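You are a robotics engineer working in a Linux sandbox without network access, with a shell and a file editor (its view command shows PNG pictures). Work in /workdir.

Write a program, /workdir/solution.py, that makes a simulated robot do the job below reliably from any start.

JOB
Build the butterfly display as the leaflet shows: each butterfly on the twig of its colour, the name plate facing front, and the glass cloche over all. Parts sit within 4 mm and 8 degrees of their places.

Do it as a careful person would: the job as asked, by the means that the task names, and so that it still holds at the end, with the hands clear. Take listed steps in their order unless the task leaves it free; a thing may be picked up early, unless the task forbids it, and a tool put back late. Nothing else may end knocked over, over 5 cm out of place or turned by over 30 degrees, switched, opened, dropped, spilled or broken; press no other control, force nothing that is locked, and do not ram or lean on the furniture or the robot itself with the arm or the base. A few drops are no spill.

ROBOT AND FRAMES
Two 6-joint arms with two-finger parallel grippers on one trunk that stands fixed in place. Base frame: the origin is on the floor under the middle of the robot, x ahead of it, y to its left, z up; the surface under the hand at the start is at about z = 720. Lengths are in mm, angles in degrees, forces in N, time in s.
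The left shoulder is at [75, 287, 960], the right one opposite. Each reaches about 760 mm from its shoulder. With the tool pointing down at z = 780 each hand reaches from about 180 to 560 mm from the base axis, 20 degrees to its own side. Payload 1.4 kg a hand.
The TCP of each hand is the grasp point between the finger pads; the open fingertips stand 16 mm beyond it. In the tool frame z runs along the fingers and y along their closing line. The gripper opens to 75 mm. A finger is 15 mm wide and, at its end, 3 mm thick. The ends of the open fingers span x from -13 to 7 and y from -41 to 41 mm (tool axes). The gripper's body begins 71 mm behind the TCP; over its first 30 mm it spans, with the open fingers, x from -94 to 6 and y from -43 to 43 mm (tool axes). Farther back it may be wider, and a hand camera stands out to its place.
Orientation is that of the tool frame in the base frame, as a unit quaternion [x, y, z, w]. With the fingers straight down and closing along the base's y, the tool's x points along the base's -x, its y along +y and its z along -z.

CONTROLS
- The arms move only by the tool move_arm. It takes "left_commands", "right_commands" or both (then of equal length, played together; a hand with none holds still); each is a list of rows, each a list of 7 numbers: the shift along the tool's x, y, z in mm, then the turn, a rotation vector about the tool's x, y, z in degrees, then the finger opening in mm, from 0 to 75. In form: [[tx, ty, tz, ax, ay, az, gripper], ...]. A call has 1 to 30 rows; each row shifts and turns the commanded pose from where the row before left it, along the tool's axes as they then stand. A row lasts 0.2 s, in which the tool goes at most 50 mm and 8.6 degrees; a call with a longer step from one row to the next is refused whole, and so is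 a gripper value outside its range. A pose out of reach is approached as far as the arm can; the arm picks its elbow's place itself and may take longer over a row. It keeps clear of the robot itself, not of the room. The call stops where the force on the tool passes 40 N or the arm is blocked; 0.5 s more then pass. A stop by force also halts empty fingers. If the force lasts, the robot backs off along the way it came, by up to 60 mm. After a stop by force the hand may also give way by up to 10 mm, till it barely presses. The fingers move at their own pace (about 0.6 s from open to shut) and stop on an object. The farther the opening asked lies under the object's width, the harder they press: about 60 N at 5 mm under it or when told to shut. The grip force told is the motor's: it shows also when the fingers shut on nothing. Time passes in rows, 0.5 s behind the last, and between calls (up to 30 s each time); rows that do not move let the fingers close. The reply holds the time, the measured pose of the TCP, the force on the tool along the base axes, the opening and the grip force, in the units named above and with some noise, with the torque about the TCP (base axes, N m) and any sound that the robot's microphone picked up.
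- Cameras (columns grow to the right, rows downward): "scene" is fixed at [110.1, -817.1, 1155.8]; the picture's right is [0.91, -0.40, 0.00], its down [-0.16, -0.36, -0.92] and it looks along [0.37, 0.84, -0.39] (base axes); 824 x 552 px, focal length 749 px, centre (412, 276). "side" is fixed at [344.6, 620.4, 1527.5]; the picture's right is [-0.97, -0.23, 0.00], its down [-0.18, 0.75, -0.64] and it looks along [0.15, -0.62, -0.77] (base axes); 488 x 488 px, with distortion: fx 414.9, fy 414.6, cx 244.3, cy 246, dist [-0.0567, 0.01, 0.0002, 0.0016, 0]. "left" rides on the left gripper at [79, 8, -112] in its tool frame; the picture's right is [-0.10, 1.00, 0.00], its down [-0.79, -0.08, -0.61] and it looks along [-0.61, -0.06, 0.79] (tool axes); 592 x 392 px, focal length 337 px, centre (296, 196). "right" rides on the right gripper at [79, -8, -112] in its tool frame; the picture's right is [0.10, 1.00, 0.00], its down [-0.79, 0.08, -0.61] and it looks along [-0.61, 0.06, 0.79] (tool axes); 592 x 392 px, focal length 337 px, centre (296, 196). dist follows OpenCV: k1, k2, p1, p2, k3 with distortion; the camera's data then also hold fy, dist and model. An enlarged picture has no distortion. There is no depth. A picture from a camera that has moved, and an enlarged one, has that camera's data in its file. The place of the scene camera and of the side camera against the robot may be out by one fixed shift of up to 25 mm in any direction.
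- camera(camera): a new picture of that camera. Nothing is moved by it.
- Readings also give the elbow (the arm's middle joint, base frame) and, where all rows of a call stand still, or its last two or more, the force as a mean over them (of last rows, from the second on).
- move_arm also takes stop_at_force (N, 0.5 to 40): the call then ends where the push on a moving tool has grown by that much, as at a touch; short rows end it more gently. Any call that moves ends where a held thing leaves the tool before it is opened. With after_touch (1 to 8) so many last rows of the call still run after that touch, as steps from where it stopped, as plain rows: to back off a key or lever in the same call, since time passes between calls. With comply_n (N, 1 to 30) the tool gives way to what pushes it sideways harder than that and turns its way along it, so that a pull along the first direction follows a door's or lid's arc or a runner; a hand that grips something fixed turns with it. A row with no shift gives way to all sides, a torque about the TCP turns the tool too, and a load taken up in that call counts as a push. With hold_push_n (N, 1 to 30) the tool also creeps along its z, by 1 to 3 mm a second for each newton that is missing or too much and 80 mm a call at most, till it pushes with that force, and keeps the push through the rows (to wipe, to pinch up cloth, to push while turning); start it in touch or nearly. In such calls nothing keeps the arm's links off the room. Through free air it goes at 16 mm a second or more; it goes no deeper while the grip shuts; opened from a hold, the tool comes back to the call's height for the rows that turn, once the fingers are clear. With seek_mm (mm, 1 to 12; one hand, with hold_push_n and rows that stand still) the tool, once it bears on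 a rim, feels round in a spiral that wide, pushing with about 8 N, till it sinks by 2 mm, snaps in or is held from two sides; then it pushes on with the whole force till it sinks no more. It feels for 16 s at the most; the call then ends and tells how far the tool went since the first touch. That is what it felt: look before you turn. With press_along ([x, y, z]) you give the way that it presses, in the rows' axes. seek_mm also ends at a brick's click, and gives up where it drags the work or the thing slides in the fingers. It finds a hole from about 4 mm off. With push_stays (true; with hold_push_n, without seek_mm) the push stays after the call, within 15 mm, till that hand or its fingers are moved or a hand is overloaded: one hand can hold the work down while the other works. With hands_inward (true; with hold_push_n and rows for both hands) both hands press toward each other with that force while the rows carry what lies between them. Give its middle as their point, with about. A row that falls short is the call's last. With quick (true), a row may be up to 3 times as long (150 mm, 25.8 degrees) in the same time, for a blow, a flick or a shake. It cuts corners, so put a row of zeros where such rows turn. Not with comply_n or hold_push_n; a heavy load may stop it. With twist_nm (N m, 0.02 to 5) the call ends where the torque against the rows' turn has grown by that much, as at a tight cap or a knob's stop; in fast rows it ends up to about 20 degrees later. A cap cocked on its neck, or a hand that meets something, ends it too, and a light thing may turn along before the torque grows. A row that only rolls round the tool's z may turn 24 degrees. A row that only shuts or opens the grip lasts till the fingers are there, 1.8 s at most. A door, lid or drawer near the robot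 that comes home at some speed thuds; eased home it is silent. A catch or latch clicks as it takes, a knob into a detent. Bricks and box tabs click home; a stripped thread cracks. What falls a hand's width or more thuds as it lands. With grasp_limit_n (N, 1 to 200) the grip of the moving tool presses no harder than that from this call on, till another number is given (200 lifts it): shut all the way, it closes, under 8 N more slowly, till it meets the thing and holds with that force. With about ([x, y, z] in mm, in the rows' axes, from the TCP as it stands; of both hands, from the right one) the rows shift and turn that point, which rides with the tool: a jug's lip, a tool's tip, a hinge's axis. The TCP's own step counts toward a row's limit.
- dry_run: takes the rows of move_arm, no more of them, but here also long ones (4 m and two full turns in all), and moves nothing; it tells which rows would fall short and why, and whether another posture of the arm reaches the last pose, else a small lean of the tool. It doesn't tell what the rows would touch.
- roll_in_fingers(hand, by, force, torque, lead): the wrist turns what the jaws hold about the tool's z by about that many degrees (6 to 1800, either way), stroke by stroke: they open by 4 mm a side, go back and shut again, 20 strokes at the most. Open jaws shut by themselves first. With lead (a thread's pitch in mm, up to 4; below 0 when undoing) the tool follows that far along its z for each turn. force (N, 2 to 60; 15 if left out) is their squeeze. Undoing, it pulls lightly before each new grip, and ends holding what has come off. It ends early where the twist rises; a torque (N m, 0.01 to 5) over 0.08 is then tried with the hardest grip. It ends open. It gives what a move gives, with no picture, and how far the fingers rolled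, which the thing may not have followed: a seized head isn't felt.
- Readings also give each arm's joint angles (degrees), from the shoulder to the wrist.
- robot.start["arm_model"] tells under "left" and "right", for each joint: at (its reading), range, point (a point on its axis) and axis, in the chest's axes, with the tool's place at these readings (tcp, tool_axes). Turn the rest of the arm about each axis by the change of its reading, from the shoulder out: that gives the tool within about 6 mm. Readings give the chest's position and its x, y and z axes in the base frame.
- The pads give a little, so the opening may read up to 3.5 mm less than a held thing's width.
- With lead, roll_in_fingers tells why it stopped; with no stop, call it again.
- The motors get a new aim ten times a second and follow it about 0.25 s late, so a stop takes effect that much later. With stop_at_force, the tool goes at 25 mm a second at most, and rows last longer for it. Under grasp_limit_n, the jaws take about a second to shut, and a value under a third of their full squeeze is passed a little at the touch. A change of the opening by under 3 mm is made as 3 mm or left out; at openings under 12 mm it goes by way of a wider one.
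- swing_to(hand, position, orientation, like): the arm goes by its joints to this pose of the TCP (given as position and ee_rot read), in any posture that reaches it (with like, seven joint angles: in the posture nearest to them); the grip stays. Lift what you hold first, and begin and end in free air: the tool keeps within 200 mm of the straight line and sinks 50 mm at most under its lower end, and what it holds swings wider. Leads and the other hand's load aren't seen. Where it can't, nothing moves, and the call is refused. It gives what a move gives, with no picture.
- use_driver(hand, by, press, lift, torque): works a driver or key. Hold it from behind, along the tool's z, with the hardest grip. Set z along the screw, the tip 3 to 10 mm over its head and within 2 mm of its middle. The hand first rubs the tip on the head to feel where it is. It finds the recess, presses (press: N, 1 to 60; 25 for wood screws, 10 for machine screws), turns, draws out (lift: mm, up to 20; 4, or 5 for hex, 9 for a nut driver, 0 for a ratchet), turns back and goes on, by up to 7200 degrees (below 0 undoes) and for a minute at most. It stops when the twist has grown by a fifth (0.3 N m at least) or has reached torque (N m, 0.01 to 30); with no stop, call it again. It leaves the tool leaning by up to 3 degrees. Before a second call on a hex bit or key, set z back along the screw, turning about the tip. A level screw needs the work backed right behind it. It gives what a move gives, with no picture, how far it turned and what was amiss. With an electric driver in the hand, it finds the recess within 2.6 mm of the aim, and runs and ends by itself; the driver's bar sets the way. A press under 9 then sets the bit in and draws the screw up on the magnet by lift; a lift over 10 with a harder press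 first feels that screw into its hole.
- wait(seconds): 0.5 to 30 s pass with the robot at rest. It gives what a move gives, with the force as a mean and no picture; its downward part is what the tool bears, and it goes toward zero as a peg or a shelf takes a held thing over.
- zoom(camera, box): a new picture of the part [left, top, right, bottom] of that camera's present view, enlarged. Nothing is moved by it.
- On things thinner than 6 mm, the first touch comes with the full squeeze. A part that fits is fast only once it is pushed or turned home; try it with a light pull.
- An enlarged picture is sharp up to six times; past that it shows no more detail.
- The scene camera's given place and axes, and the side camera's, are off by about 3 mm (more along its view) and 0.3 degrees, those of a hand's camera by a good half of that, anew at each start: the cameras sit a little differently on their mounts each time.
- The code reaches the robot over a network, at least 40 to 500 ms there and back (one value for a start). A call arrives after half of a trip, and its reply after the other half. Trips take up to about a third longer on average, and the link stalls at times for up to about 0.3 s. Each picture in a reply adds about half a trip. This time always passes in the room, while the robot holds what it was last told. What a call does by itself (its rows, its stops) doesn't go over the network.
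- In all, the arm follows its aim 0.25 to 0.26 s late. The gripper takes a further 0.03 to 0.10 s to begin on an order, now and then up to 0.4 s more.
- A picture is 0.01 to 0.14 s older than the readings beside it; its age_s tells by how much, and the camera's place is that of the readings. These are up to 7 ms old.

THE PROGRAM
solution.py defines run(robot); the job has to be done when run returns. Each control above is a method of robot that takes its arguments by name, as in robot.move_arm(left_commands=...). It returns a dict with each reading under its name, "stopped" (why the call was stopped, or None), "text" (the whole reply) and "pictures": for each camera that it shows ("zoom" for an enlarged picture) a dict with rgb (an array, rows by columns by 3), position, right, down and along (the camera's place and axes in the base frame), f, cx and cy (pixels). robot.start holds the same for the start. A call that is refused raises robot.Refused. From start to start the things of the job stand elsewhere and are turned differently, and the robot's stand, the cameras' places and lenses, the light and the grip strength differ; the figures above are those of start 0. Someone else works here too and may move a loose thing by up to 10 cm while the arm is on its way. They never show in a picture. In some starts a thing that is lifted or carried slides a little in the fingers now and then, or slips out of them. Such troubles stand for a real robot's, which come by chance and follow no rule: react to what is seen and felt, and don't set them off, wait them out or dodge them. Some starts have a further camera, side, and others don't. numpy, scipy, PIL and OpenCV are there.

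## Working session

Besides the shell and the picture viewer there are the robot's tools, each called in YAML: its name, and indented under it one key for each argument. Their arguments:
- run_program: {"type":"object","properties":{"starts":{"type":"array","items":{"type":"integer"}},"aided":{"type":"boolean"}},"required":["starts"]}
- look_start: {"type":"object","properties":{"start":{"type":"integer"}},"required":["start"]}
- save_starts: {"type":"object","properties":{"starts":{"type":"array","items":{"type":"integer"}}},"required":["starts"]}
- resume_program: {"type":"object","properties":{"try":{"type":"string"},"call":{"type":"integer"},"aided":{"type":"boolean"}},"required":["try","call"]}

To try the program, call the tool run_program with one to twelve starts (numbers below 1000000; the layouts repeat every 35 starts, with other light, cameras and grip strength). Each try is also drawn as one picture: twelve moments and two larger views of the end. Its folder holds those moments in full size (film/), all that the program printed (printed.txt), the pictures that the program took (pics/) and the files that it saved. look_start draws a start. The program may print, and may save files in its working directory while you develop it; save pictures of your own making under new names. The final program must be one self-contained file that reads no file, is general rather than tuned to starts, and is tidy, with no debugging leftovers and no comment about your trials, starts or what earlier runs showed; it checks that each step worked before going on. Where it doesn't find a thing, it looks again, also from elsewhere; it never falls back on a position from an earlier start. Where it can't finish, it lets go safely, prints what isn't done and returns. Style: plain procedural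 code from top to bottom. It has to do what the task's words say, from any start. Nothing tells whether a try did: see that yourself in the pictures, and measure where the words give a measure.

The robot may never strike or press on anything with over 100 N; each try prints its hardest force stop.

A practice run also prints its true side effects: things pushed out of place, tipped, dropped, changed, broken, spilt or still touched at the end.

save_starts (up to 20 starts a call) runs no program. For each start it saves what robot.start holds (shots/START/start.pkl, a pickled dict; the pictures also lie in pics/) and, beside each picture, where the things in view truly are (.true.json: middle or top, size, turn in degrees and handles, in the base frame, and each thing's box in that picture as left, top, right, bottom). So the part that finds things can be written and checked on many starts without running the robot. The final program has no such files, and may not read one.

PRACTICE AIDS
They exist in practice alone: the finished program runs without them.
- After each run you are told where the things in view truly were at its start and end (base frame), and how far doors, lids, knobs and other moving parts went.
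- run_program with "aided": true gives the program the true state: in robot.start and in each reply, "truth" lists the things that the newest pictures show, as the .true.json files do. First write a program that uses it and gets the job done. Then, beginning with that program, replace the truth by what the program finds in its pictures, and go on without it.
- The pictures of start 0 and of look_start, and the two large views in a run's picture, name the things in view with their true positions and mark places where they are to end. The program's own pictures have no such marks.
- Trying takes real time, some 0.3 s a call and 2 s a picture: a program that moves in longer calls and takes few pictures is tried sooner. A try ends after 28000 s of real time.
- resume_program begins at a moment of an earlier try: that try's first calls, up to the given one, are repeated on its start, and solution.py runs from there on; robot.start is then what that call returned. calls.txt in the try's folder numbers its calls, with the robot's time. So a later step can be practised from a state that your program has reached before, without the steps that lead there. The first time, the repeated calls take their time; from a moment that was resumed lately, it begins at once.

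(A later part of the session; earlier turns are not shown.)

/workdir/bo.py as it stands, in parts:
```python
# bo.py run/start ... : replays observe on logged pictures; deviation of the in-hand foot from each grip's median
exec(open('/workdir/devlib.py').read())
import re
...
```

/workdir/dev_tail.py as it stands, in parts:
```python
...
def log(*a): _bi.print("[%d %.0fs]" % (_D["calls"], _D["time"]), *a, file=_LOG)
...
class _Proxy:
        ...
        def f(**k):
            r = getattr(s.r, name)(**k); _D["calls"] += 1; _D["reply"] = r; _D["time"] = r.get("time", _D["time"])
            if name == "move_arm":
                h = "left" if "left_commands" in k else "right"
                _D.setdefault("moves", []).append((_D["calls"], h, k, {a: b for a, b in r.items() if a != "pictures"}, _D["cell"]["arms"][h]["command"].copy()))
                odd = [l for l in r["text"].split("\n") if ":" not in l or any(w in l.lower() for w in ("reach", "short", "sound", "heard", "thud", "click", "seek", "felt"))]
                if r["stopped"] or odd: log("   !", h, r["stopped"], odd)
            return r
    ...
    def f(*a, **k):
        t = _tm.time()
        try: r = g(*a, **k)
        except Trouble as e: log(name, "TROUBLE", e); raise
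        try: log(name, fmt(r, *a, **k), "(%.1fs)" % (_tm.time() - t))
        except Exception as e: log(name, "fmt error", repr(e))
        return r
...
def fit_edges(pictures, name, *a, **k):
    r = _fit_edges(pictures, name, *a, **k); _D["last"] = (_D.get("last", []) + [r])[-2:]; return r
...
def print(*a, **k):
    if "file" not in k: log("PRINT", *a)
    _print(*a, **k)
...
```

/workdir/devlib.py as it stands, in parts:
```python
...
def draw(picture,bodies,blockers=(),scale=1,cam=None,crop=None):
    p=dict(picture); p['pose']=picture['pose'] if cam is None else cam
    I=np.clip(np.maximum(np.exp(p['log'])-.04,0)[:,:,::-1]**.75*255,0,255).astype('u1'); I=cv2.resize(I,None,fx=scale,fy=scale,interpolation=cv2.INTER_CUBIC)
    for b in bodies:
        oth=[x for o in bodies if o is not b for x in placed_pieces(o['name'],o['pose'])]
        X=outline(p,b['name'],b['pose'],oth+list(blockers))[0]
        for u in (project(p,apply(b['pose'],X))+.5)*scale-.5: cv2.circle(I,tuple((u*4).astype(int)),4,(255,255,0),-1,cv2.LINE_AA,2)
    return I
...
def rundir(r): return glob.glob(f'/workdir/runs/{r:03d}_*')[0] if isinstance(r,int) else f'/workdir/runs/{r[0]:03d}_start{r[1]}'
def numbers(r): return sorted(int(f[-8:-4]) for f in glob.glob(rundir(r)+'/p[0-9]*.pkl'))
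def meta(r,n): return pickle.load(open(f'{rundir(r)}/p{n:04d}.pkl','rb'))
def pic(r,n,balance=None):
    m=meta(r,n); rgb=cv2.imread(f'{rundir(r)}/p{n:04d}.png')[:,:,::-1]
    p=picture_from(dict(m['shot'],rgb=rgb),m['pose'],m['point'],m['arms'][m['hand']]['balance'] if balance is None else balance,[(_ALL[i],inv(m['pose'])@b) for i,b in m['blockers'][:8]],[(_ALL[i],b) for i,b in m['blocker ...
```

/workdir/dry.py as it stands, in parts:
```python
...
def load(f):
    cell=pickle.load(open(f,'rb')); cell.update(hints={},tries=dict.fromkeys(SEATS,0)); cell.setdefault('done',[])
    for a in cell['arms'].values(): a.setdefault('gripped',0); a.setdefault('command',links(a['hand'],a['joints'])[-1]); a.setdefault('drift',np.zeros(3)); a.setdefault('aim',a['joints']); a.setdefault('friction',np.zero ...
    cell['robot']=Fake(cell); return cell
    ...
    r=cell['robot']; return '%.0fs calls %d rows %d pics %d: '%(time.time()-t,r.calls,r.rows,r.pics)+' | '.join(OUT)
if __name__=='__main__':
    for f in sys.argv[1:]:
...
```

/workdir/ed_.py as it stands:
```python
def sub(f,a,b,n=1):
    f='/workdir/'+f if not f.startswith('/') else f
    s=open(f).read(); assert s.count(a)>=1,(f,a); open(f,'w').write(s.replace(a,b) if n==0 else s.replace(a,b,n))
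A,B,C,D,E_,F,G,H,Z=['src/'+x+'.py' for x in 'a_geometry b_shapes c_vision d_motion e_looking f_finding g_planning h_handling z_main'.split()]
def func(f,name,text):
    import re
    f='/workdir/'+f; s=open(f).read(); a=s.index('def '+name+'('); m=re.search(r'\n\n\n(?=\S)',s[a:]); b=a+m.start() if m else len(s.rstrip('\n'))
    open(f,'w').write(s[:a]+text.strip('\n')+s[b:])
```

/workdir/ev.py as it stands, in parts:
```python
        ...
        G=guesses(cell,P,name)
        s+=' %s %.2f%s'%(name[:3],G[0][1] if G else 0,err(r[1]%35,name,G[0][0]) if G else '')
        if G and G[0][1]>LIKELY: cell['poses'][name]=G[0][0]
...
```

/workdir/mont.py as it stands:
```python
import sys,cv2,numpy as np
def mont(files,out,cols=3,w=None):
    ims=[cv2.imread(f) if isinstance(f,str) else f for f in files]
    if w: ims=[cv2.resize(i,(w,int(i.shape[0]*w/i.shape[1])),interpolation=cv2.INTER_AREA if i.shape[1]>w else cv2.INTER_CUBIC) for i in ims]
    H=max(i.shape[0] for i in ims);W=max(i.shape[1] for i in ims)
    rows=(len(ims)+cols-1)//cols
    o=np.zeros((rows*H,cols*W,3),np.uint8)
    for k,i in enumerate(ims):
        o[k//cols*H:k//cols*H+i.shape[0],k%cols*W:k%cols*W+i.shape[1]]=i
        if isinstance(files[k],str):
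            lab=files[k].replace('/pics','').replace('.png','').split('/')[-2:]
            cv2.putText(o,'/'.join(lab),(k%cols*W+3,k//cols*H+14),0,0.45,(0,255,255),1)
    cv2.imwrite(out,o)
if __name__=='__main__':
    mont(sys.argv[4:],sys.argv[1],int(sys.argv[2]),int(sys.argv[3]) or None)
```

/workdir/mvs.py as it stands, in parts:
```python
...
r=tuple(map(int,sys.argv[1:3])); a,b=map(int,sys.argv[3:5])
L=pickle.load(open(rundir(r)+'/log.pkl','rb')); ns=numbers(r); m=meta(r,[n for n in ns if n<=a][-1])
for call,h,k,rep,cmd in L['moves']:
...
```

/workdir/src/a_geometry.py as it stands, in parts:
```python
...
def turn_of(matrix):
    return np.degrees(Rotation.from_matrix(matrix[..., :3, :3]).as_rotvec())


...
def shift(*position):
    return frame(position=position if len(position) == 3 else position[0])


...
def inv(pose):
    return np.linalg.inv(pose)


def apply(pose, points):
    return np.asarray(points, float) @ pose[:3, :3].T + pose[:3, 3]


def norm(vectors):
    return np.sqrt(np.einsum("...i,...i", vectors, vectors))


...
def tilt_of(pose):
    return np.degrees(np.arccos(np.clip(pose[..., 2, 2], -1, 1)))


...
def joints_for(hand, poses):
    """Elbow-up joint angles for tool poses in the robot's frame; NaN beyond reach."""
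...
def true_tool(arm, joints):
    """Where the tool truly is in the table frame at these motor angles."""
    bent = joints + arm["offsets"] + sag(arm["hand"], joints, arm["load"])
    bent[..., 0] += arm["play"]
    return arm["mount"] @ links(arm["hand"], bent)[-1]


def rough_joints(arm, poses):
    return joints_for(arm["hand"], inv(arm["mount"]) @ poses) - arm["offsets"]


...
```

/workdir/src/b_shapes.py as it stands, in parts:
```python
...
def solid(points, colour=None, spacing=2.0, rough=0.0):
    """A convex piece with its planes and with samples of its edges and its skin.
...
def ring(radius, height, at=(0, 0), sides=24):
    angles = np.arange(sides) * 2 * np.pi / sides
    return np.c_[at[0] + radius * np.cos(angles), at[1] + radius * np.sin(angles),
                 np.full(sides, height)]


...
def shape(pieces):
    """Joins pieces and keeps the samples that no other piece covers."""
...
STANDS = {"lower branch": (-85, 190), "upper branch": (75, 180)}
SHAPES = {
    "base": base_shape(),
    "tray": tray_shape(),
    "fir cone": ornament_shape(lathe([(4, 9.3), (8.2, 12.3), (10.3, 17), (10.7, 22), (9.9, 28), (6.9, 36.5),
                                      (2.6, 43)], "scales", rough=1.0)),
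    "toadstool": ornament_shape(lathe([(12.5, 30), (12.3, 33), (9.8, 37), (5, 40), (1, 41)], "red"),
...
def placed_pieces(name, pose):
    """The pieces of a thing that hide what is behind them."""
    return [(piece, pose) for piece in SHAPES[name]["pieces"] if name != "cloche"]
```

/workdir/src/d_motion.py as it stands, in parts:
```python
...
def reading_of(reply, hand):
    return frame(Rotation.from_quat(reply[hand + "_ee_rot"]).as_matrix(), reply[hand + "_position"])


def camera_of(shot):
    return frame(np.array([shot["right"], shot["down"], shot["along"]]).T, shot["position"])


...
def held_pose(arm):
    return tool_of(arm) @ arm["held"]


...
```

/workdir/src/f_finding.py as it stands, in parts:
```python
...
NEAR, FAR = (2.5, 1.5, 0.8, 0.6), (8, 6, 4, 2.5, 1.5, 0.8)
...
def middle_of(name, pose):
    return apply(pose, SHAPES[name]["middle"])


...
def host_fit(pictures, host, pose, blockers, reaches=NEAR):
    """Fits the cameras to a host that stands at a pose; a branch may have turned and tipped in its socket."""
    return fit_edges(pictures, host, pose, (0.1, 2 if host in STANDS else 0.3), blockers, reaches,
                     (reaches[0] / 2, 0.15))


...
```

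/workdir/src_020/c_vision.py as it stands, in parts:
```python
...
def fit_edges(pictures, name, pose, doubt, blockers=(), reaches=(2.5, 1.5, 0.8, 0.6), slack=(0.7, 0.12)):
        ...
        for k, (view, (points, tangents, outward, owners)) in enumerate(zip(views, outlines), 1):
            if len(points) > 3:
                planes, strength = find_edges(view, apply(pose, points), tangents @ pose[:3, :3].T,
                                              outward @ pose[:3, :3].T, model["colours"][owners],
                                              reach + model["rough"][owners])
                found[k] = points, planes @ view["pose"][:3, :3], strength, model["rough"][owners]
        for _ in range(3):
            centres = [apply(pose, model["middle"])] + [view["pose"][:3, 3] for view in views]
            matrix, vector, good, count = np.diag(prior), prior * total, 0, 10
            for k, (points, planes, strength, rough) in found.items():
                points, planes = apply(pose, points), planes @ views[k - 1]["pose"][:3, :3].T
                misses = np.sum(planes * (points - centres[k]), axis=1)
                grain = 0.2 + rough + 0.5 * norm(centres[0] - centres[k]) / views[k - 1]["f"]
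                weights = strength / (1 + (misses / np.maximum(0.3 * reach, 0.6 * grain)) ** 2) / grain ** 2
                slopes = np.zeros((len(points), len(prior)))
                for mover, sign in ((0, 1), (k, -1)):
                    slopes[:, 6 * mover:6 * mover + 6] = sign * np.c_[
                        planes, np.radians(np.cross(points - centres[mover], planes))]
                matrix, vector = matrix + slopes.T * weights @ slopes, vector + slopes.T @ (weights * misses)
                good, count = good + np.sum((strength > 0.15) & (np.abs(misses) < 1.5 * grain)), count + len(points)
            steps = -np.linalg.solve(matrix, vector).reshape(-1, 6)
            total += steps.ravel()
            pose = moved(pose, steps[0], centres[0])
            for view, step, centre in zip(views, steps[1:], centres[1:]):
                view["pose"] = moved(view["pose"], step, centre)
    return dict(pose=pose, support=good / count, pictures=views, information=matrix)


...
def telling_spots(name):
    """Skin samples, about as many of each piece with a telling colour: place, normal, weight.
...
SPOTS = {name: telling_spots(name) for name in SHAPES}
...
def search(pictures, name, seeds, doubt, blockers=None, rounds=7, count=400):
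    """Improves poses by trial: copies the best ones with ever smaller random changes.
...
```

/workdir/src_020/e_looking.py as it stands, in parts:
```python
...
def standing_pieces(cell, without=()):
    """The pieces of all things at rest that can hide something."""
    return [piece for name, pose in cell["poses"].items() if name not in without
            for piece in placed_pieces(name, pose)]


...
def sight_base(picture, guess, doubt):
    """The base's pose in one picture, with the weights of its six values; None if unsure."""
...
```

View /workdir/v/a.png

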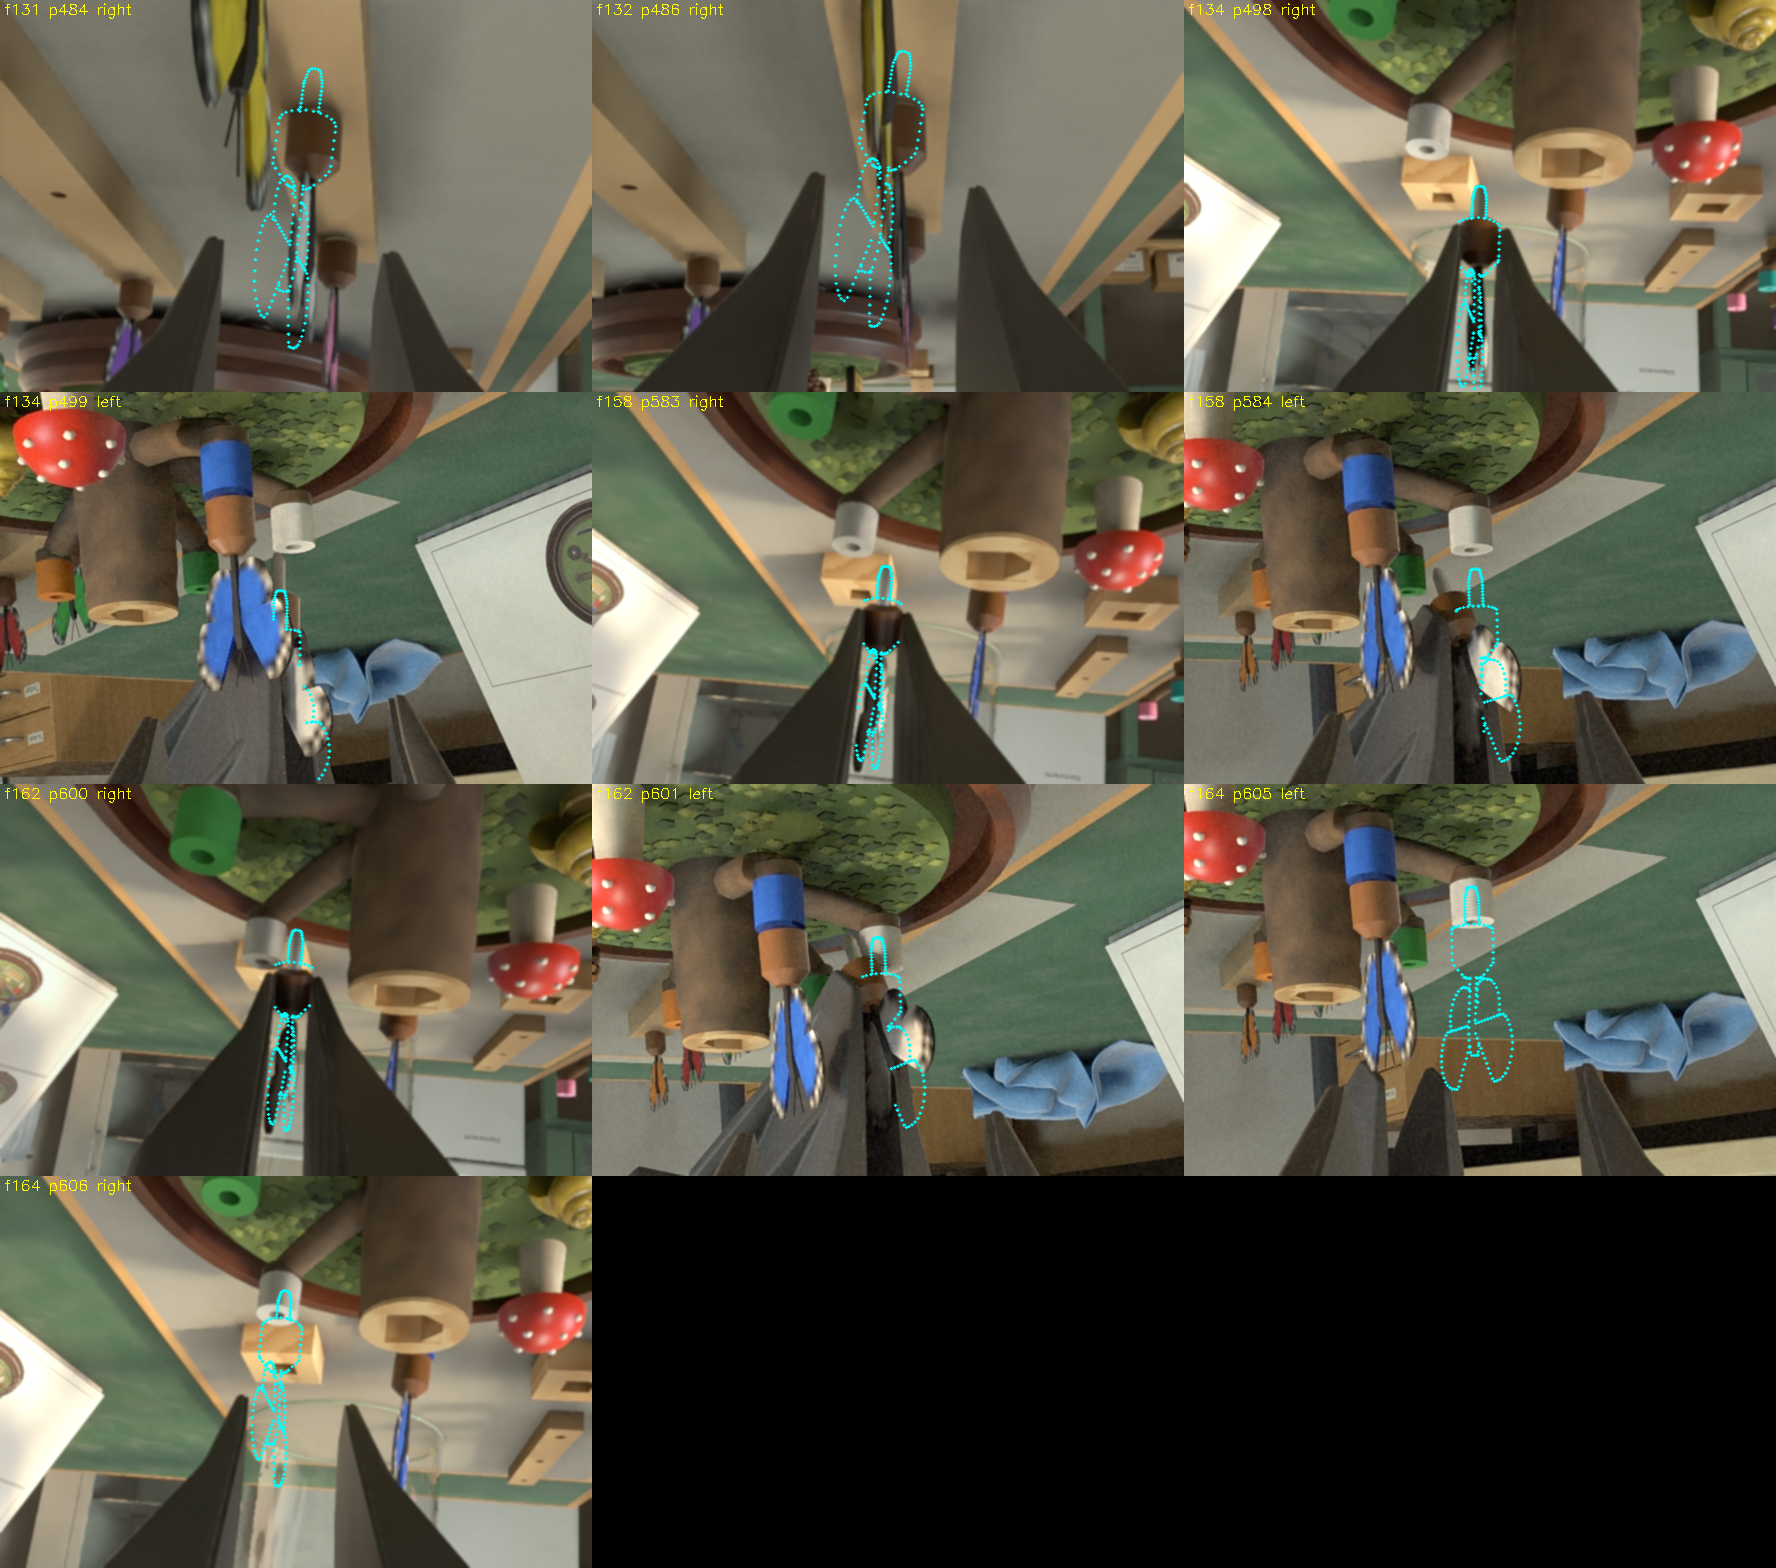

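```bash
cd /workdir && cat bo.py; python3 - <<'E'
from ed_ import *
sub(C,'''            matrix, vector, good, count = np.diag(prior), prior * total, 0, 10
''','''            matrix, vector, (good, count) = np.diag(prior), prior * total, np.zeros((2, len(views)))
''')
sub(C,'''                good, count = good + np.sum((strength > 0.15) & (np.abs(misses) < 1.5 * grain)), count + len(points)
''','''                good[k - 1], count[k - 1] = np.sum((strength > 0.15) & (np.abs(misses) < 1.5 * grain)), len(points)
''')
sub(C,'''    return dict(pose=pose, support=good / count, pictures=views, information=matrix)''','''    return dict(pose=pose, support=good.sum() / (count.sum() + 10), found=good, sought=count, pictures=views,
                information=matrix)''')
E
cat > br.py <<'E'
# br.py run/start ... : per-picture registration benchmark on the pictures of observe
exec(open('/workdir/devlib.py').read())
def cases(r):
    L=pickle.load(open(rundir(r)+'/log.pkl','rb'))
    for call,ns,bodies,cams in L['fits']:
        host=bodies[0]['name']
        if host in ('base','tray',*STANDS) and len(ns)==2:
            m=meta(r,ns[0]); arm=m['arms'][m['hand']]
            if arm['holds'] and arm['holds'] not in (host,'cloche'): yield ns,host,m,arm
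if __name__=='__main__':
  for a in sys.argv[1:]:
    r=tuple(map(int,a.split('/'))); n=0; rows=[]
    for ns,host,m,arm in cases(r):
        cell=dict(poses=m['poses']); bl=standing_pieces(cell,[host])+placed_pieces(arm['holds'],held_pose(arm)); known=m['poses'][host]
        for k,i in enumerate(ns):
            p=pic(r,i); f=host_fit([p],host,known,bl); n+=1
            if f['support']<0.66:
                mid=held_pose(arm)[:3,3]
                d=lambda f:(apply(f['pictures'][0]['pose']@inv(p['pose']),mid)-apply(f['pose']@inv(known),mid)).round().astype(int)
                t=time.time(); g=host_fit([p],host,known,bl,FAR)
                s=search([p],host,[known],(6,0.1),bl)[0]; h=host_fit([p],host,s,bl); t1=time.time()-t
                t=time.time(); grid=[shift(p['pose'][:3,:3]@x)@known for x in np.r_[ring(4,0,sides=6),ring(8,0,sides=12)]]
                e=max((host_fit([p],host,s,bl) for s in grid),key=lambda f:f['support'])
                print(a,i,'own' if k==0 else 'wat',host[:5],arm['holds'][:5],int(f['sought'][0]),' '.join('%s %.2f%s'%(w,x['support'],str(d(x)).replace('  ',' ')) for w,x in (('near',f),('far',g),('col',h),('grid',e))),'%.1f %.1f'%(t1,time.time()-t),flush=True)
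    print(a,n)
E
(python3 br.py 21/18 21/3 > v/br1.txt &  python3 br.py 21/0 21/13 > v/br2.txt; wait); wc -l v/br?.txt; head -60 v/br1.txt
```

```text
# bo.py run/start ... : replays observe on logged pictures; deviation of the in-hand foot from each grip's median
exec(open('/workdir/devlib.py').read())
import re
_fe=fit_edges; LAST={}
def fit_edges(pictures,name,*a,**k):
    r=_fe(pictures,name,*a,**k); LAST.setdefault(name,[]).append(r); return r
only=os.environ.get('N'); out=[]; FITS={}
for a in sys.argv[1:]:
    r=tuple(map(int,a.split('/'))); L=open(rundir(r)+'/log.txt').read().split('\n'); ep=0; rec=[]
    for i,l in enumerate(L):
        if ' take width' in l: ep+=1
        m=re.search(r'registered #\d+ \[(.*?)\] ([a-z ]+?) (s\d|NONE)',l)
        if not m: continue
        j=i+1
        while ' match ' in L[j]: j+=1
        if ' observe ' not in L[j]: continue
        ns=list(map(int,m[1].split(','))); host=m[2]; M=meta(r,ns[-1]); arm=M['arms'][meta(r,ns[0])['hand']]; name=arm['holds']
        if only and not re.search(only,name+' '+str(ns[-1])): continue
        cell=dict(arms=M['arms'],poses=M['poses'],done=[n for n,p in M['poses'].items() if n in SEATS and norm(p[:2,3])<80])
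        pics=[pic(r,n) for n in ns]; pictures_of=lambda *a:pics; LAST.clear(); t=time.time()
        try: pose,drift=observe(cell,arm,host,SEATS[name][1])
        except Trouble as e: print(a,ns[-1],name,'TROUBLE',e); continue
        f=[f for f in LAST[name] if np.allclose(f['pose'],pose)][0]
        FITS[r,ns[-1]]=(ns,[dict(name=name,pose=pose),dict(name=host,pose=cell['poses'][host])],[p['pose'] for p in f['pictures']])
        rec.append((ep,name,ns[-1],inv(shift(drift)@tool_of(arm))@pose,f['support'],max(x['support'] for x in LAST[host] if len(x['pictures'])>1) if len(LAST[host][-1]['pictures'])>1 else 0,tilt_of(cell['poses'][host]),time.time()-t,(inv(cell['poses'][host]@SEATS[name][1])@pose)[:3,3]))
    for e in sorted({x[0] for x in rec}):
        R=[x for x in rec if x[0]==e]; feet=np.array([x[3][:3,3] for x in R]); d=norm(feet-np.median(feet,axis=0))
        out+=[(x[1].split()[-1],dd,x[4],x[7]) for x,dd in zip(R,d)]
        bad=[f'{x[2]}:{dd:.1f} s{x[4]:.2f} h{x[5]:.2f} t{x[6]:.0f}'+(f' {x[8].round(1)}' if only else '') for x,dd in zip(R,d) if dd>2 or x[6]>2 or x[5]<.55 or os.environ.get('V')]
        if bad: print(a,R[0][1][:6],len(R),'|',' | '.join(bad))
for k in sorted({o[0] for o in out}):
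    X=np.array([o[1:] for o in out if o[0]==k]); print(k,len(X),'dev',np.percentile(X[:,0],[50,80,95]).round(2),'>2: %d'%(X[:,0]>2).sum(),'sup',np.percentile(X[:,1],[2,10,50]).round(2),'t%.1f'%X[:,2].mean())
pickle.dump(FITS,open('v/bo.pkl','wb'))
  48 v/br1.txt
  27 v/br2.txt
  75 total
21/18 260 wat base name  110 near 0.60[1 1 0] far 0.56[-5 5 -1] col 0.55[ 3 -2 -1] grid 0.54[-7 -5 0] 0.1 0.1
21/18 264 wat base name  109 near 0.63[-1 0 -1] far 0.62[ 0 -1 -2] col 0.67[ 2 -1 -1] grid 0.68[1 1 0] 0.1 0.1
21/18 267 own base name  92 near 0.36[-1 1 0] far 0.37[-3 5 -5] col 0.64[-7 1 1] grid 0.63[-7 1 1] 0.1 0.1
21/18 268 wat base name  109 near 0.65[1 0 0] far 0.63[1 0 0] col 0.60[ 2 -1 -1] grid 0.60[1 1 0] 0.1 0.1
21/18 274 wat base name  108 near 0.64[1 1 0] far 0.64[1 1 0] col 0.58[ 3 -1 -1] grid 0.54[1 1 0] 0.1 0.1
21/18 297 wat base name  109 near 0.57[-2 0 0] far 0.67[-7 2 2] col 0.58[-2 0 1] grid 0.53[-2 -2 -1] 0.1 0.1
21/18 305 wat base name  111 near 0.64[ 0 -1 1] far 0.72[-10  2  2] col 0.60[-1 0 2] grid 0.51[-3 -8 -2] 0.1 0.1
21/18 311 wat base name  116 near 0.66[ 0 -1 1] far 0.69[-14  3  2] col 0.66[ 0 -1 1] grid 0.51[ 0 -1 2] 0.1 0.1
21/18 335 wat base name  109 near 0.66[0 0 0] far 0.62[-7 3 -2] col 0.65[ 1 -1 0] grid 0.55[2 1 0] 0.1 0.1
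21/18 380 own tray lower 60 near 0.51[ 0 -1 -1] far 0.62[ 0 -1 -3] col 0.64[ 0 -1 -3] grid 0.64[ 0 -8 -1] 0.1 0.1
21/18 381 wat tray lower 200 near 0.21[1 1 2] far 0.73[-4 5 0] col 0.75[-5 7 0] grid 0.70[-4 1 2] 0.1 0.1
21/18 383 own tray lower 58 near 0.59[ 0 -1 -1] far 0.62[ 0 -1 -3] col 0.57[ 0 -2 1] grid 0.63[ 0 -8 -1] 0.1 0.1
21/18 384 wat tray lower 171 near 0.20[0 0 2] far 0.69[-4 5 0] col 0.61[-5 12 -2] grid 0.68[-4 1 2] 0.1 0.1
21/18 388 own tray lower 54 near 0.61[ 0 -1 -1] far 0.56[ 0 -1 -2] col 0.54[ 0 -1 1] grid 0.60[ 0 -8 -1] 0.1 0.1
21/18 389 wat tray lower 141 near 0.13[-1 0 2] far 0.55[-4 7 0] col 0.33[ -2 -12  5] grid 0.54[-3 0 2] 0.1 0.1
21/18 391 own tray lower 55 near 0.60[ 0 -1 -1] far 0.60[ 0 -1 -2] col 0.43[ 0 -2 6] grid 0.58[ 0 -3 0] 0.1 0.1
21/18 392 wat tray lower 153 near 0.15[0 0 0] far 0.67[-4 5 2] col 0.13[14 5 2] grid 0.60[-3 0 3] 0.1 0.1
21/18 417 wat base lower 125 near 0.30[-1 0 1] far 0.64[-7 4 0] col 0.49[-6 -1 1] grid 0.39[-4 1 1] 0.1 0.1
21/18 423 wat base lower 115 near 0.31[-1 0 0] far 0.72[-7 4 0] col 0.48[-7 -1 2] grid 0.48[-7 2 1] 0.1 0.1
21/18 427 own base lower 38 near 0.62[-1 0 -1] far 0.68[-1 0 -1] col 0.33[ 7 1 -2] grid 0.39[0 2 8] 0.1 0.1
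21/18 428 wat base lower 103 near 0.34[-2 0 0] far 0.34[-5 4 0] col 0.42[-7 1 1] grid 0.44[-9 -1 2] 0.1 0.1
21/18 431 wat base lower 83 near 0.35[-2 0 0] far 0.61[-7 5 0] col 0.44[-6 1 1] grid 0.41[-8 0 1] 0.1 0.1
21/18 457 own lower blue  238 near 0.28[-1 1 1] far 0.85[-4 1 1] col 0.85[-4 1 1] grid 0.85[-4 1 1] 0.1 0.1
21/18 461 own lower blue  243 near 0.31[-1 1 1] far 0.83[-5 2 1] col 0.83[-5 2 1] grid 0.86[-5 2 1] 0.1 0.1
21/18 464 own lower blue  242 near 0.29[-1 0 1] far 0.83[-5 2 1] col 0.85[-5 2 1] grid 0.86[-5 2 1] 0.1 0.1
21/18 469 own lower blue  232 near 0.26[1 1 1] far 0.76[-3 5 -1] col 0.79[-4 2 -1] grid 0.78[-4 2 -1] 0.1 0.1
21/18 472 own lower blue  224 near 0.26[1 1 1] far 0.81[-4 1 0] col 0.27[-5 0 -7] grid 0.81[-4 1 0] 0.1 0.1
21/18 498 own lower white 288 near 0.12[ 1 -1 0] far 0.25[ 0 20 -6] col 0.73[-13  8 -2] grid 0.26[-7 0 0] 0.1 0.2
21/18 547 own tray white 380 near 0.61[-2 0 3] far 0.85[-1 0 3] col 0.86[-1 0 2] grid 0.85[-1 0 2] 0.0 0.2
21/18 579 own lower white 279 near 0.16[ 0 1 -1] far 0.20[ 4 7 -2] col 0.72[-16  9 -2] grid 0.24[ 0 -2 -7] 0.1 0.2
21/18 583 own lower white 291 near 0.23[-1 2 -1] far 0.28[-2 4 4] col 0.78[-11  5 -1] grid 0.48[-10  2  0] 0.1 0.2
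21/18 595 own lower white 288 near 0.23[0 1 0] far 0.24[-1 3 0] col 0.81[-10  4  0] grid 0.82[-10  4  0] 0.1 0.2
21/18 600 own lower white 274 near 0.26[-2 1 1] far 0.34[-4 6 -3] col 0.85[-9 4 0] grid 0.85[-9 4 0] 0.1 0.2
21/18 839 own lower green 391 near 0.15[0 0 0] far 0.22[ -1 10 -12] col 0.75[-14  7 -2] grid 0.27[-6 3 2] 0.1 0.2
21/18 843 own lower green 341 near 0.18[ 0 -1 -1] far 0.28[-3 4 -4] col 0.81[-11  4 -1] grid 0.48[-10  2  0] 0.1 0.2
21/18 847 own lower green 375 near 0.24[-1 0 0] far 0.28[-2 5 -4] col 0.81[-9 4 -1] grid 0.79[-9 4 -1] 0.1 0.2
21/18 852 own lower green 367 near 0.24[-1 0 1] far 0.31[ -4 11 -10] col 0.77[-9 3 0] grid 0.78[-9 4 0] 0.1 0.2
21/18 856 own lower green 345 near 0.15[ 1 -1 -1] far 0.22[ 1 0 -1] col 0.74[-13  4 -1] grid 0.26[-8 1 -1] 0.1 0.2
21/18 863 own lower green 304 near 0.21[-1 0 0] far 0.28[ 0 5 -1] col 0.78[-9 4 0] grid 0.74[-9 4 0] 0.1 0.2
21/18 871 own lower green 358 near 0.16[ 0 1 -1] far 0.21[-1 0 -5] col 0.79[-12  5 -1] grid 0.25[-4 2 6] 0.1 0.2
21/18 874 own lower green 353 near 0.23[-1 0 0] far 0.29[-2 3 -3] col 0.82[-10  4 -1] grid 0.72[-10  3 -1] 0.1 0.2
21/18 877 own lower green 357 near 0.18[ 1 0 -1] far 0.22[-1 2 -3] col 0.80[-12  4 -1] grid 0.26[-4 1 1] 0.1 0.2
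21/18 882 own lower green 355 near 0.20[ 0 0 -1] far 0.26[ 0 3 -3] col 0.76[-10  3 -1] grid 0.75[-10  4 -1] 0.1 0.2
21/18 886 own lower green 350 near 0.19[ 1 1 -1] far 0.29[-1 13 -6] col 0.80[-11  5 -1] grid 0.61[-11  3  0] 0.1 0.2
21/18 894 own lower green 334 near 0.21[0 1 0] far 0.31[-3 12 -5] col 0.81[-11  5 -1] grid 0.50[-10  0  1] 0.1 0.2
21/18 898 own lower green 290 near 0.23[ 0 0 -1] far 0.32[ 0 17 -5] col 0.81[-11  4  0] grid 0.43[-9 0 1] 0.1 0.2
21/18 144
21/3 28
```

```bash
cd /workdir && cut -c1-135 v/br2.txt; grep calibrate runs/021_start18/log.txt | cut -c1-220; cat > t.py <<'E'
exec(open('/workdir/devlib.py').read())
r=(21,18); L=pickle.load(open(rundir(r)+'/log.pkl','rb'))
for n in (263,267,273,457,472,478,498,579,583,600,606,839,847):
    c,h,k,rep,cmd=[m for m in L['moves'] if m[0]<n and m[1]=='right'][-1]; m=meta(r,n)
    print(n,m['hand'],rep['right_joint angles'],joints_for('right',reading_of(rep,'right')).round(1),joints_for('right',camera_of(m['shot'])@inv(m['arms']['right']['lens'])).round(1))
E
python3 t.py
```

```text
21/0 228 wat base name  107 near 0.63[0 1 1] far 0.63[0 1 1] col 0.62[0 1 1] grid 0.55[0 1 1] 0.1 0.1
21/0 428 wat lower white 305 near 0.62[-2 -1 2] far 0.83[-1 -2 4] col 0.87[ 0 -3 4] grid 0.68[-2 -2 3] 0.1 0.2
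21/0 480 own lower white 216 near 0.47[2 0 0] far 0.89[ 4 1 -4] col 0.87[ 3 1 -5] grid 0.87[ 4 2 -4] 0.1 0.2
21/0 481 wat lower white 280 near 0.64[ 1 2 -1] far 0.71[ 9 -2 -5] col 0.41[ 1 2 -2] grid 0.66[ 3 1 -1] 0.1 0.2
21/0 591 own lower orang 156 near 0.58[0 2 0] far 0.81[0 2 5] col 0.69[0 2 3] grid 0.61[0 2 3] 0.1 0.2
21/0 592 wat lower orang 269 near 0.52[1 2 1] far 0.78[0 2 5] col 0.58[-1 4 1] grid 0.44[1 2 5] 0.1 0.2
21/0 598 own lower orang 215 near 0.49[ 1 -1 -1] far 0.76[ 2 -7 -4] col 0.57[ 2 -9 -2] grid 0.56[ 2 -3 -5] 0.1 0.2
21/0 599 wat lower orang 273 near 0.46[-2 -1 -2] far 0.84[ 3 -6 -6] col 0.34[ 0 -3 -5] grid 0.68[ 1 -4 -4] 0.1 0.2
21/0 690 own upper pink  261 near 0.65[-2 2 0] far 0.91[-3 0 1] col 0.91[-3 0 1] grid 0.91[-3 0 1] 0.1 0.1
21/0 822 own upper teal  200 near 0.44[-1 1 0] far 0.83[-4 -1 0] col 0.74[-4 -1 -1] grid 0.74[-4 -1 -1] 0.1 0.2
21/0 162
21/13 175 own base snail 125 near 0.27[-1 0 1] far 0.87[-5 -2 -1] col 0.86[-5 -2 -2] grid 0.87[-5 -2 -1] 0.1 0.1
21/13 178 own base snail 117 near 0.24[-1 0 1] far 0.86[-4 -2 -1] col 0.75[-4 -2 -1] grid 0.75[-4 -2 0] 0.1 0.1
21/13 182 own base snail 119 near 0.23[0 0 1] far 0.91[-4 -1 -1] col 0.86[-4 -1 -1] grid 0.86[-4 -1 -1] 0.1 0.1
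21/13 187 own base snail 119 near 0.26[ 0 -1 1] far 0.92[-4 -1 -2] col 0.83[-4 -1 -1] grid 0.87[-4 -1 -1] 0.1 0.1
21/13 192 own base snail 111 near 0.23[-1 0 0] far 0.86[-5 -2 -1] col 0.77[-4 -2 -1] grid 0.76[-4 -2 -1] 0.1 0.1
21/13 197 own base snail 110 near 0.21[0 0 0] far 0.86[-4 -1 -1] col 0.77[-4 -2 -1] grid 0.78[-4 -2 -1] 0.1 0.1
21/13 266 wat base toads 123 near 0.35[ 0 0 -1] far 0.90[ 0 4 -3] col 0.87[ 0 5 -3] grid 0.89[ 1 2 -4] 0.1 0.1
21/13 270 wat base toads 97 near 0.30[ 0 0 -1] far 0.88[ 1 3 -4] col 0.89[ 1 0 -5] grid 0.89[ 1 1 -5] 0.1 0.1
21/13 275 wat base toads 75 near 0.28[0 0 0] far 0.69[ 1 2 -4] col 0.81[ 1 4 -4] grid 0.82[ 1 1 -5] 0.1 0.1
21/13 278 wat base toads 56 near 0.30[0 0 0] far 0.74[ 1 2 -4] col 0.81[ 1 4 -4] grid 0.79[ 1 1 -5] 0.1 0.1
21/13 311 wat base name  123 near 0.65[-1 0 -1] far 0.65[-11  4  0] col 0.78[ 0 0 -2] grid 0.72[ 0 0 -1] 0.1 0.1
21/13 367 own base lower 94 near 0.64[ 0 -1 0] far 0.66[ 0 -1 0] col 0.62[ 0 -1 0] grid 0.63[ 0 -1 0] 0.1 0.1
21/13 589 own lower upper 0 near 0.00[0 0 0] far 0.00[0 0 0] col 0.26[ 6 -11 -19] grid 0.00[-4 0 0] 0.1 0.0
21/13 593 own lower upper 0 near 0.00[0 0 0] far 0.00[0 0 0] col 0.09[ 11 -6 -10] grid 0.52[ 2 -2 -4] 0.1 0.0
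21/13 610 own lower upper 33 near 0.65[ 1 0 -1] far 0.67[ 1 0 -2] col 0.26[ 12 12 -22] grid 0.64[ 1 -2 -1] 0.1 0.1
21/13 144
[25 38s] calibrate ('right', array([ 1.14, -0.06,  0.28,  4.08,  0.92,  3.48]), array([-530.47,   47.86, -771.94,   -0.37,   -0.47,   -1.82]), array([-0.04,  0.59,  4.43,  0.07, -0.18, -0.08])) (25.7s)
[46 67s] calibrate ('left', array([ 0.79,  0.56,  0.27, -0.01,  3.36, -2.8 ]), array([-546.42,   61.82, -767.15,    0.09,   -1.39,   -2.61]), array([ 2.47, -0.19, -3.04,  0.02,  0.04, -0.1 ])) (21.3s)
263 right [30.7, 55.9, 0.0, 59.6, 52.2, 77.2, -62.5] [ 30.7  56.   59.5  52.3  12.8 -62.4] [ 30.7  56.   59.6  52.3  13.  -62.5]
267 right [31.3, 63.6, 0.0, 44.6, 64.5, 78.6, -62.6] [ 31.3  63.6  44.6  64.6  11.3 -62.6] [ 31.3  63.7  44.4  64.7  11.5 -62.6]
273 right [30.0, 55.3, 0.0, 60.7, 51.2, 77.1, -62.0] [ 30.   55.2  60.9  51.   12.9 -62. ] [ 29.9  55.4  60.6  51.3  13.1 -62. ]
457 right [25.2, 56.8, 0.0, 54.5, 37.7, 58.9, -50.1] [ 25.2  56.8  54.6  37.5  31.1 -50.1] [ 25.1  56.8  54.3  37.8  31.3 -50.1]
472 right [24.6, 60.5, 0.0, 53.4, 35.8, 57.8, -50.7] [ 24.6  60.5  53.3  35.9  32.2 -50.7] [ 24.6  60.5  53.3  35.9  32.3 -50.7]
478 right [21.8, 54.6, 0.0, 56.6, 40.4, 56.8, -53.7] [ 21.8  54.7  56.4  40.5  33.2 -53.8] [ 21.8  54.6  56.6  40.5  33.3 -53.6]
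498 right [21.5, 66.0, 0.0, 38.0, 45.6, 58.1, -53.1] [ 21.5  65.9  38.2  45.4  31.9 -53. ] [ 21.5  66.   38.   45.7  32.  -53.1]
579 right [22.7, 69.2, 0.0, 30.5, 50.4, 62.3, -53.2] [ 22.7  69.1  30.7  50.2  27.7 -53.2] [ 22.8  69.1  31.3  50.   27.8 -53.3]
583 right [22.0, 64.4, 0.0, 41.8, 42.0, 60.7, -53.5] [ 22.   64.4  41.8  42.   29.3 -53.4] [ 22.   64.4  41.9  42.1  29.4 -53.5]
600 right [21.9, 64.7, 0.0, 45.0, 38.0, 60.6, -52.1] [ 21.9  64.8  44.9  38.2  29.4 -52.1] [ 22.   64.7  45.   38.1  29.5 -52.1]
606 right [19.3, 57.4, 0.0, 51.1, 40.8, 59.4, -54.6] [ 19.3  57.4  51.1  40.8  30.6 -54.6] [ 19.3  57.4  51.   40.9  30.7 -54.6]
839 right [17.5, 65.9, 0.0, 34.1, 54.5, 60.8, -59.2] [ 17.5  66.   34.   54.6  29.2 -59.2] [ 17.5  66.   34.2  54.6  29.4 -59.2]
847 right [16.5, 60.6, 0.0, 47.6, 43.6, 57.1, -58.5] [ 16.5  60.7  47.5  43.5  32.8 -58.5] [ 16.5  60.7  47.3  43.8  33.  -58.5]
```

```bash
cd /workdir && cat > t.py <<'E'
exec(open('/workdir/devlib.py').read())
r=(21,18)
def placed(piece,pose):
    return solid(apply(pose,piece['corners']),piece['colour'],3,piece['rough'])
m=meta(r,606); P=m['poses']
SHAPES['all']=shape([placed(p,P[n]) for n in ('base','tray','lower branch','toadstool') for p in SHAPES[n]['pieces']]); SPOTS['all']=telling_spots('all')
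out=[]
for n in (457,461,472,478,498,579,583,595,600,606,839,847,852):
    m=meta(r,n); arm=m['arms']['right']; p=pic(r,n); host='lower branch'; known=m['poses'][host]
    bl=standing_pieces(m,[host])+(placed_pieces(arm['holds'],held_pose(arm)) if arm['holds'] else [])
    s=max((host_fit([p],host,search([p],host,[known],(6,0.1),bl)[0],bl) for _ in range(3)),key=lambda f:f['support'])
    v=dict(p,pose=known@inv(s['pose'])@s['pictures'][0]['pose'])
    bl=standing_pieces(m,['base','tray',host,'toadstool'])+(placed_pieces(arm['holds'],held_pose(arm)) if arm['holds'] else [])
    f=fit_edges([v],'all',np.eye(4),(10,3),bl,(4,3,2.5,2,1.5,1,.8,.6),(.01,.001)); cam=inv(f['pose'])@f['pictures'][0]['pose']
    T=cam@inv(arm['camera']); T0=p['pose']@inv(arm['camera'])
    print(n,'%.2f'%f['support'],arm['joints'].round(),'d',(T-T0)[:3,3].round(1),turn_of(T@inv(T0)).round(1),'dq',(rough_joints(arm,T)-rough_joints(arm,T0)).round(1))
    if n in (457,579,847): out.append(draw(p,[dict(name='all',pose=np.eye(4))],cam=cam))
cv2.imwrite('v/a.png',np.hstack(out))
print(np.array([meta(r,n)['arms']['right']['joints'] for n in numbers(r) if 5<n<=25]).round())
E
python3 t.py
```

```text
457 0.55 [ 25.  57.  55.  38.  31. -50.] d [-4.2  0.6 -0.1] [-0.1 -0.1  0.3] dq [ 0.3 -1.1  2.2 -1.1 -0.1 -0.1]
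461 0.53 [ 25.  59.  53.  37.  31. -50.] d [-5.1  1.   0.5] [-0.1 -0.1  0.3] dq [ 0.3 -1.3  2.4 -1.1 -0.1 -0. ]
472 0.56 [ 25.  61.  53.  36.  32. -51.] d [-5.1  0.6  0.3] [-0.1 -0.1  0.4] dq [ 0.3 -1.3  2.4 -1.  -0.1 -0.1]
478 0.59 [ 22.  55.  56.  41.  33. -54.] d [-3.4 -0.2  0.2] [-0.2 -0.1  0.2] dq [ 0.2 -0.9  1.6 -0.6 -0.1 -0.2]
498 0.62 [ 22.  66.  38.  46.  32. -53.] d [-13.8   7.7  -2.2] [-0.   0.1  0.9] dq [ 1.2 -4.   8.2 -4.3 -0.1  0.3]
579 0.60 [ 23.  69.  31.  50.  28. -53.] d [-16.8   8.5  -2. ] [ 0.1 -0.1  1. ] dq [ 1.4 -6.3 12.8 -6.9 -0.1  0.5]
583 0.66 [ 22.  64.  42.  42.  29. -53.] d [-11.3   4.6  -0.9] [ 0.1 -0.4  0.7] dq [ 0.8 -3.9  7.9 -4.5 -0.1  0.1]
595 0.66 [ 22.  65.  43.  40.  30. -53.] d [-10.3   3.4   0.3] [ 0.2 -0.6  0.6] dq [ 0.7 -3.9  7.6 -4.4 -0.1  0. ]
600 0.66 [ 22.  65.  45.  38.  29. -52.] d [-9.8  3.4 -0.3] [ 0.2 -0.6  0.6] dq [ 0.7 -3.6  7.2 -4.3 -0.1  0. ]
606 0.66 [ 19.  57.  51.  41.  31. -55.] d [-6.5  1.8 -0. ] [-0.1  0.   0.4] dq [ 0.4 -1.7  3.2 -1.4 -0.1  0. ]
839 0.63 [ 18.  66.  34.  55.  29. -59.] d [-14.6   7.1  -2.2] [-0.   0.3  0.8] dq [ 1.1 -5.1 10.4 -5.2 -0.1  0.4]
847 0.63 [ 17.  61.  47.  44.  33. -58.] d [-9.7  4.2 -0.7] [ 0.1 -0.4  0.6] dq [ 0.7 -3.2  6.4 -3.6 -0.   0.1]
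852 0.62 [ 16.  61.  47.  44.  34. -58.] d [-9.7  3.9 -0.5] [ 0.1 -0.3  0.6] dq [ 0.6 -3.3  6.4 -3.6  0.   0.1]
[[ 20.  14.  94.  46.   9. -18.]
 [ -3.  49.  46.  80.  37. -90.]
 [ 51.  51.  57.  65. -38.  82.]
 [ 50.   3. 115.  30. -28.  39.]
 [ 24.  56.  43.  64.   9. -39.]
 [ 29.  -9. 128.  19.  -4.   1.]
 [ 36.  35.  52.  75. -10.  31.]
 [ 37.  25.  88.  39. -17.  30.]
 [  0.  14. 103.  38.  32. -58.]
 [ 12.  37.  69.  54.  24. -60.]]
```

View /workdir/v/a.png

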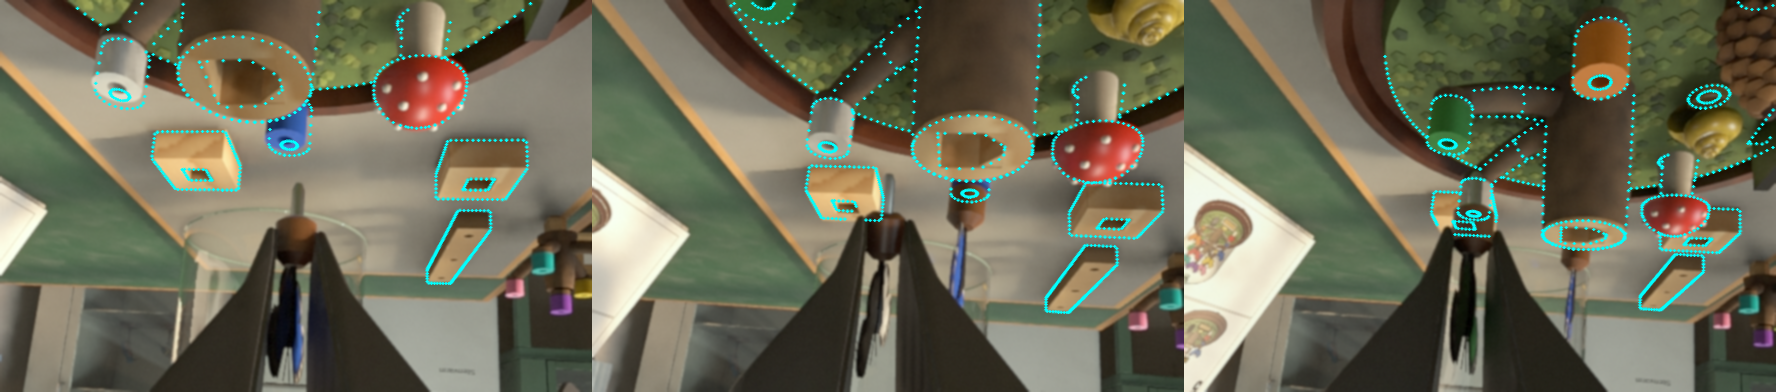

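```bash
cd /workdir; cat > gather.py <<'E'
# gather.py run/start... : camera poses measured against the base (+branches) for all pictures that show it
exec(open('/workdir/devlib.py').read())
for a in sys.argv[1:]:
    r=tuple(map(int,a.split('/'))); ns=numbers(r); out=[]
    first=int(sorted(glob.glob(rundir(r)+'/cp*.pkl'))[0][-8:-4]); arms=meta(r,[n for n in ns if n<=first][-1])['arms']
    for n in ns[2:]:
        m=meta(r,n)
        if 'base' not in m['poses'] or norm(m['point'][:2])>100 or any(x['holds']=='cloche' for x in m['arms'].values()) or (n>first and ('cloche' not in m['poses'] or norm(m['poses']['cloche'][:2,3])<100)): continue
        arm=dict(arms[m['hand']],play=m['arms'][m['hand']]['play'],load=0); j=joints_for(arm['hand'],camera_of(m['shot'])@inv(arm['lens']))
        if any(o['hand']==m['hand'] and np.abs(o['j']-j).max()<2 for o in out): continue
        p=pic(r,n,arm['balance']); p['pose']=true_tool(arm,j)@arm['camera']
        if n<first:
            s=sight_base(p,np.eye(4),(8,1))
            if not s: continue
            cam=inv(s[0])@p['pose']; host='base'; mid=SHAPES['base']['middle']; W=s[1]; pose=s[0]; known=np.eye(4)
        else:
            host='lower branch' if 'lower branch' in m['poses'] and norm(m['poses']['lower branch'][:2,3])<10 else 'base'
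            if host!='base' and m['point'][2]>80: host='upper branch'
            if host not in m['poses'] or tilt_of(m['poses'][host])>1.5: continue
            known=m['poses'][host]; bl=standing_pieces(m,[host])+[x for e in m['arms'].values() if e['holds'] for x in placed_pieces(e['holds'],held_pose(e))]
            f=max((fit_edges([p],host,s,(8,.7),bl,slack=(.4,.04)) for s in (known,search([p],host,[known],(6,.1),bl)[0])),key=lambda f:f['support'])
            if f['support']<.75: continue
            pose=f['pose']; W=np.linalg.cholesky(inv(inv(f['information'])[:6,:6])).T; mid=middle_of(host,known)
        out.append(dict(n=n,hand=m['hand'],j=j,play=arm['play'],seen=inv(p['pose'])@pose@inv(known),W=W,mid=mid,cal=n<first,err=mid-apply(pose@inv(known),mid)))
    pickle.dump((arms,out),open('v/g%d_%d.pkl'%r,'wb')); print(a,len(out),flush=True)
E
(python3 gather.py 21/18 21/3 20/0 20/2 20/18 & python3 gather.py 21/0 21/13 20/7 20/15; wait)
```

```text
21/0 97
21/18 111
21/3 33
21/13 91
20/0 124
20/7 107
20/15 84
20/2 99
20/18 77
```

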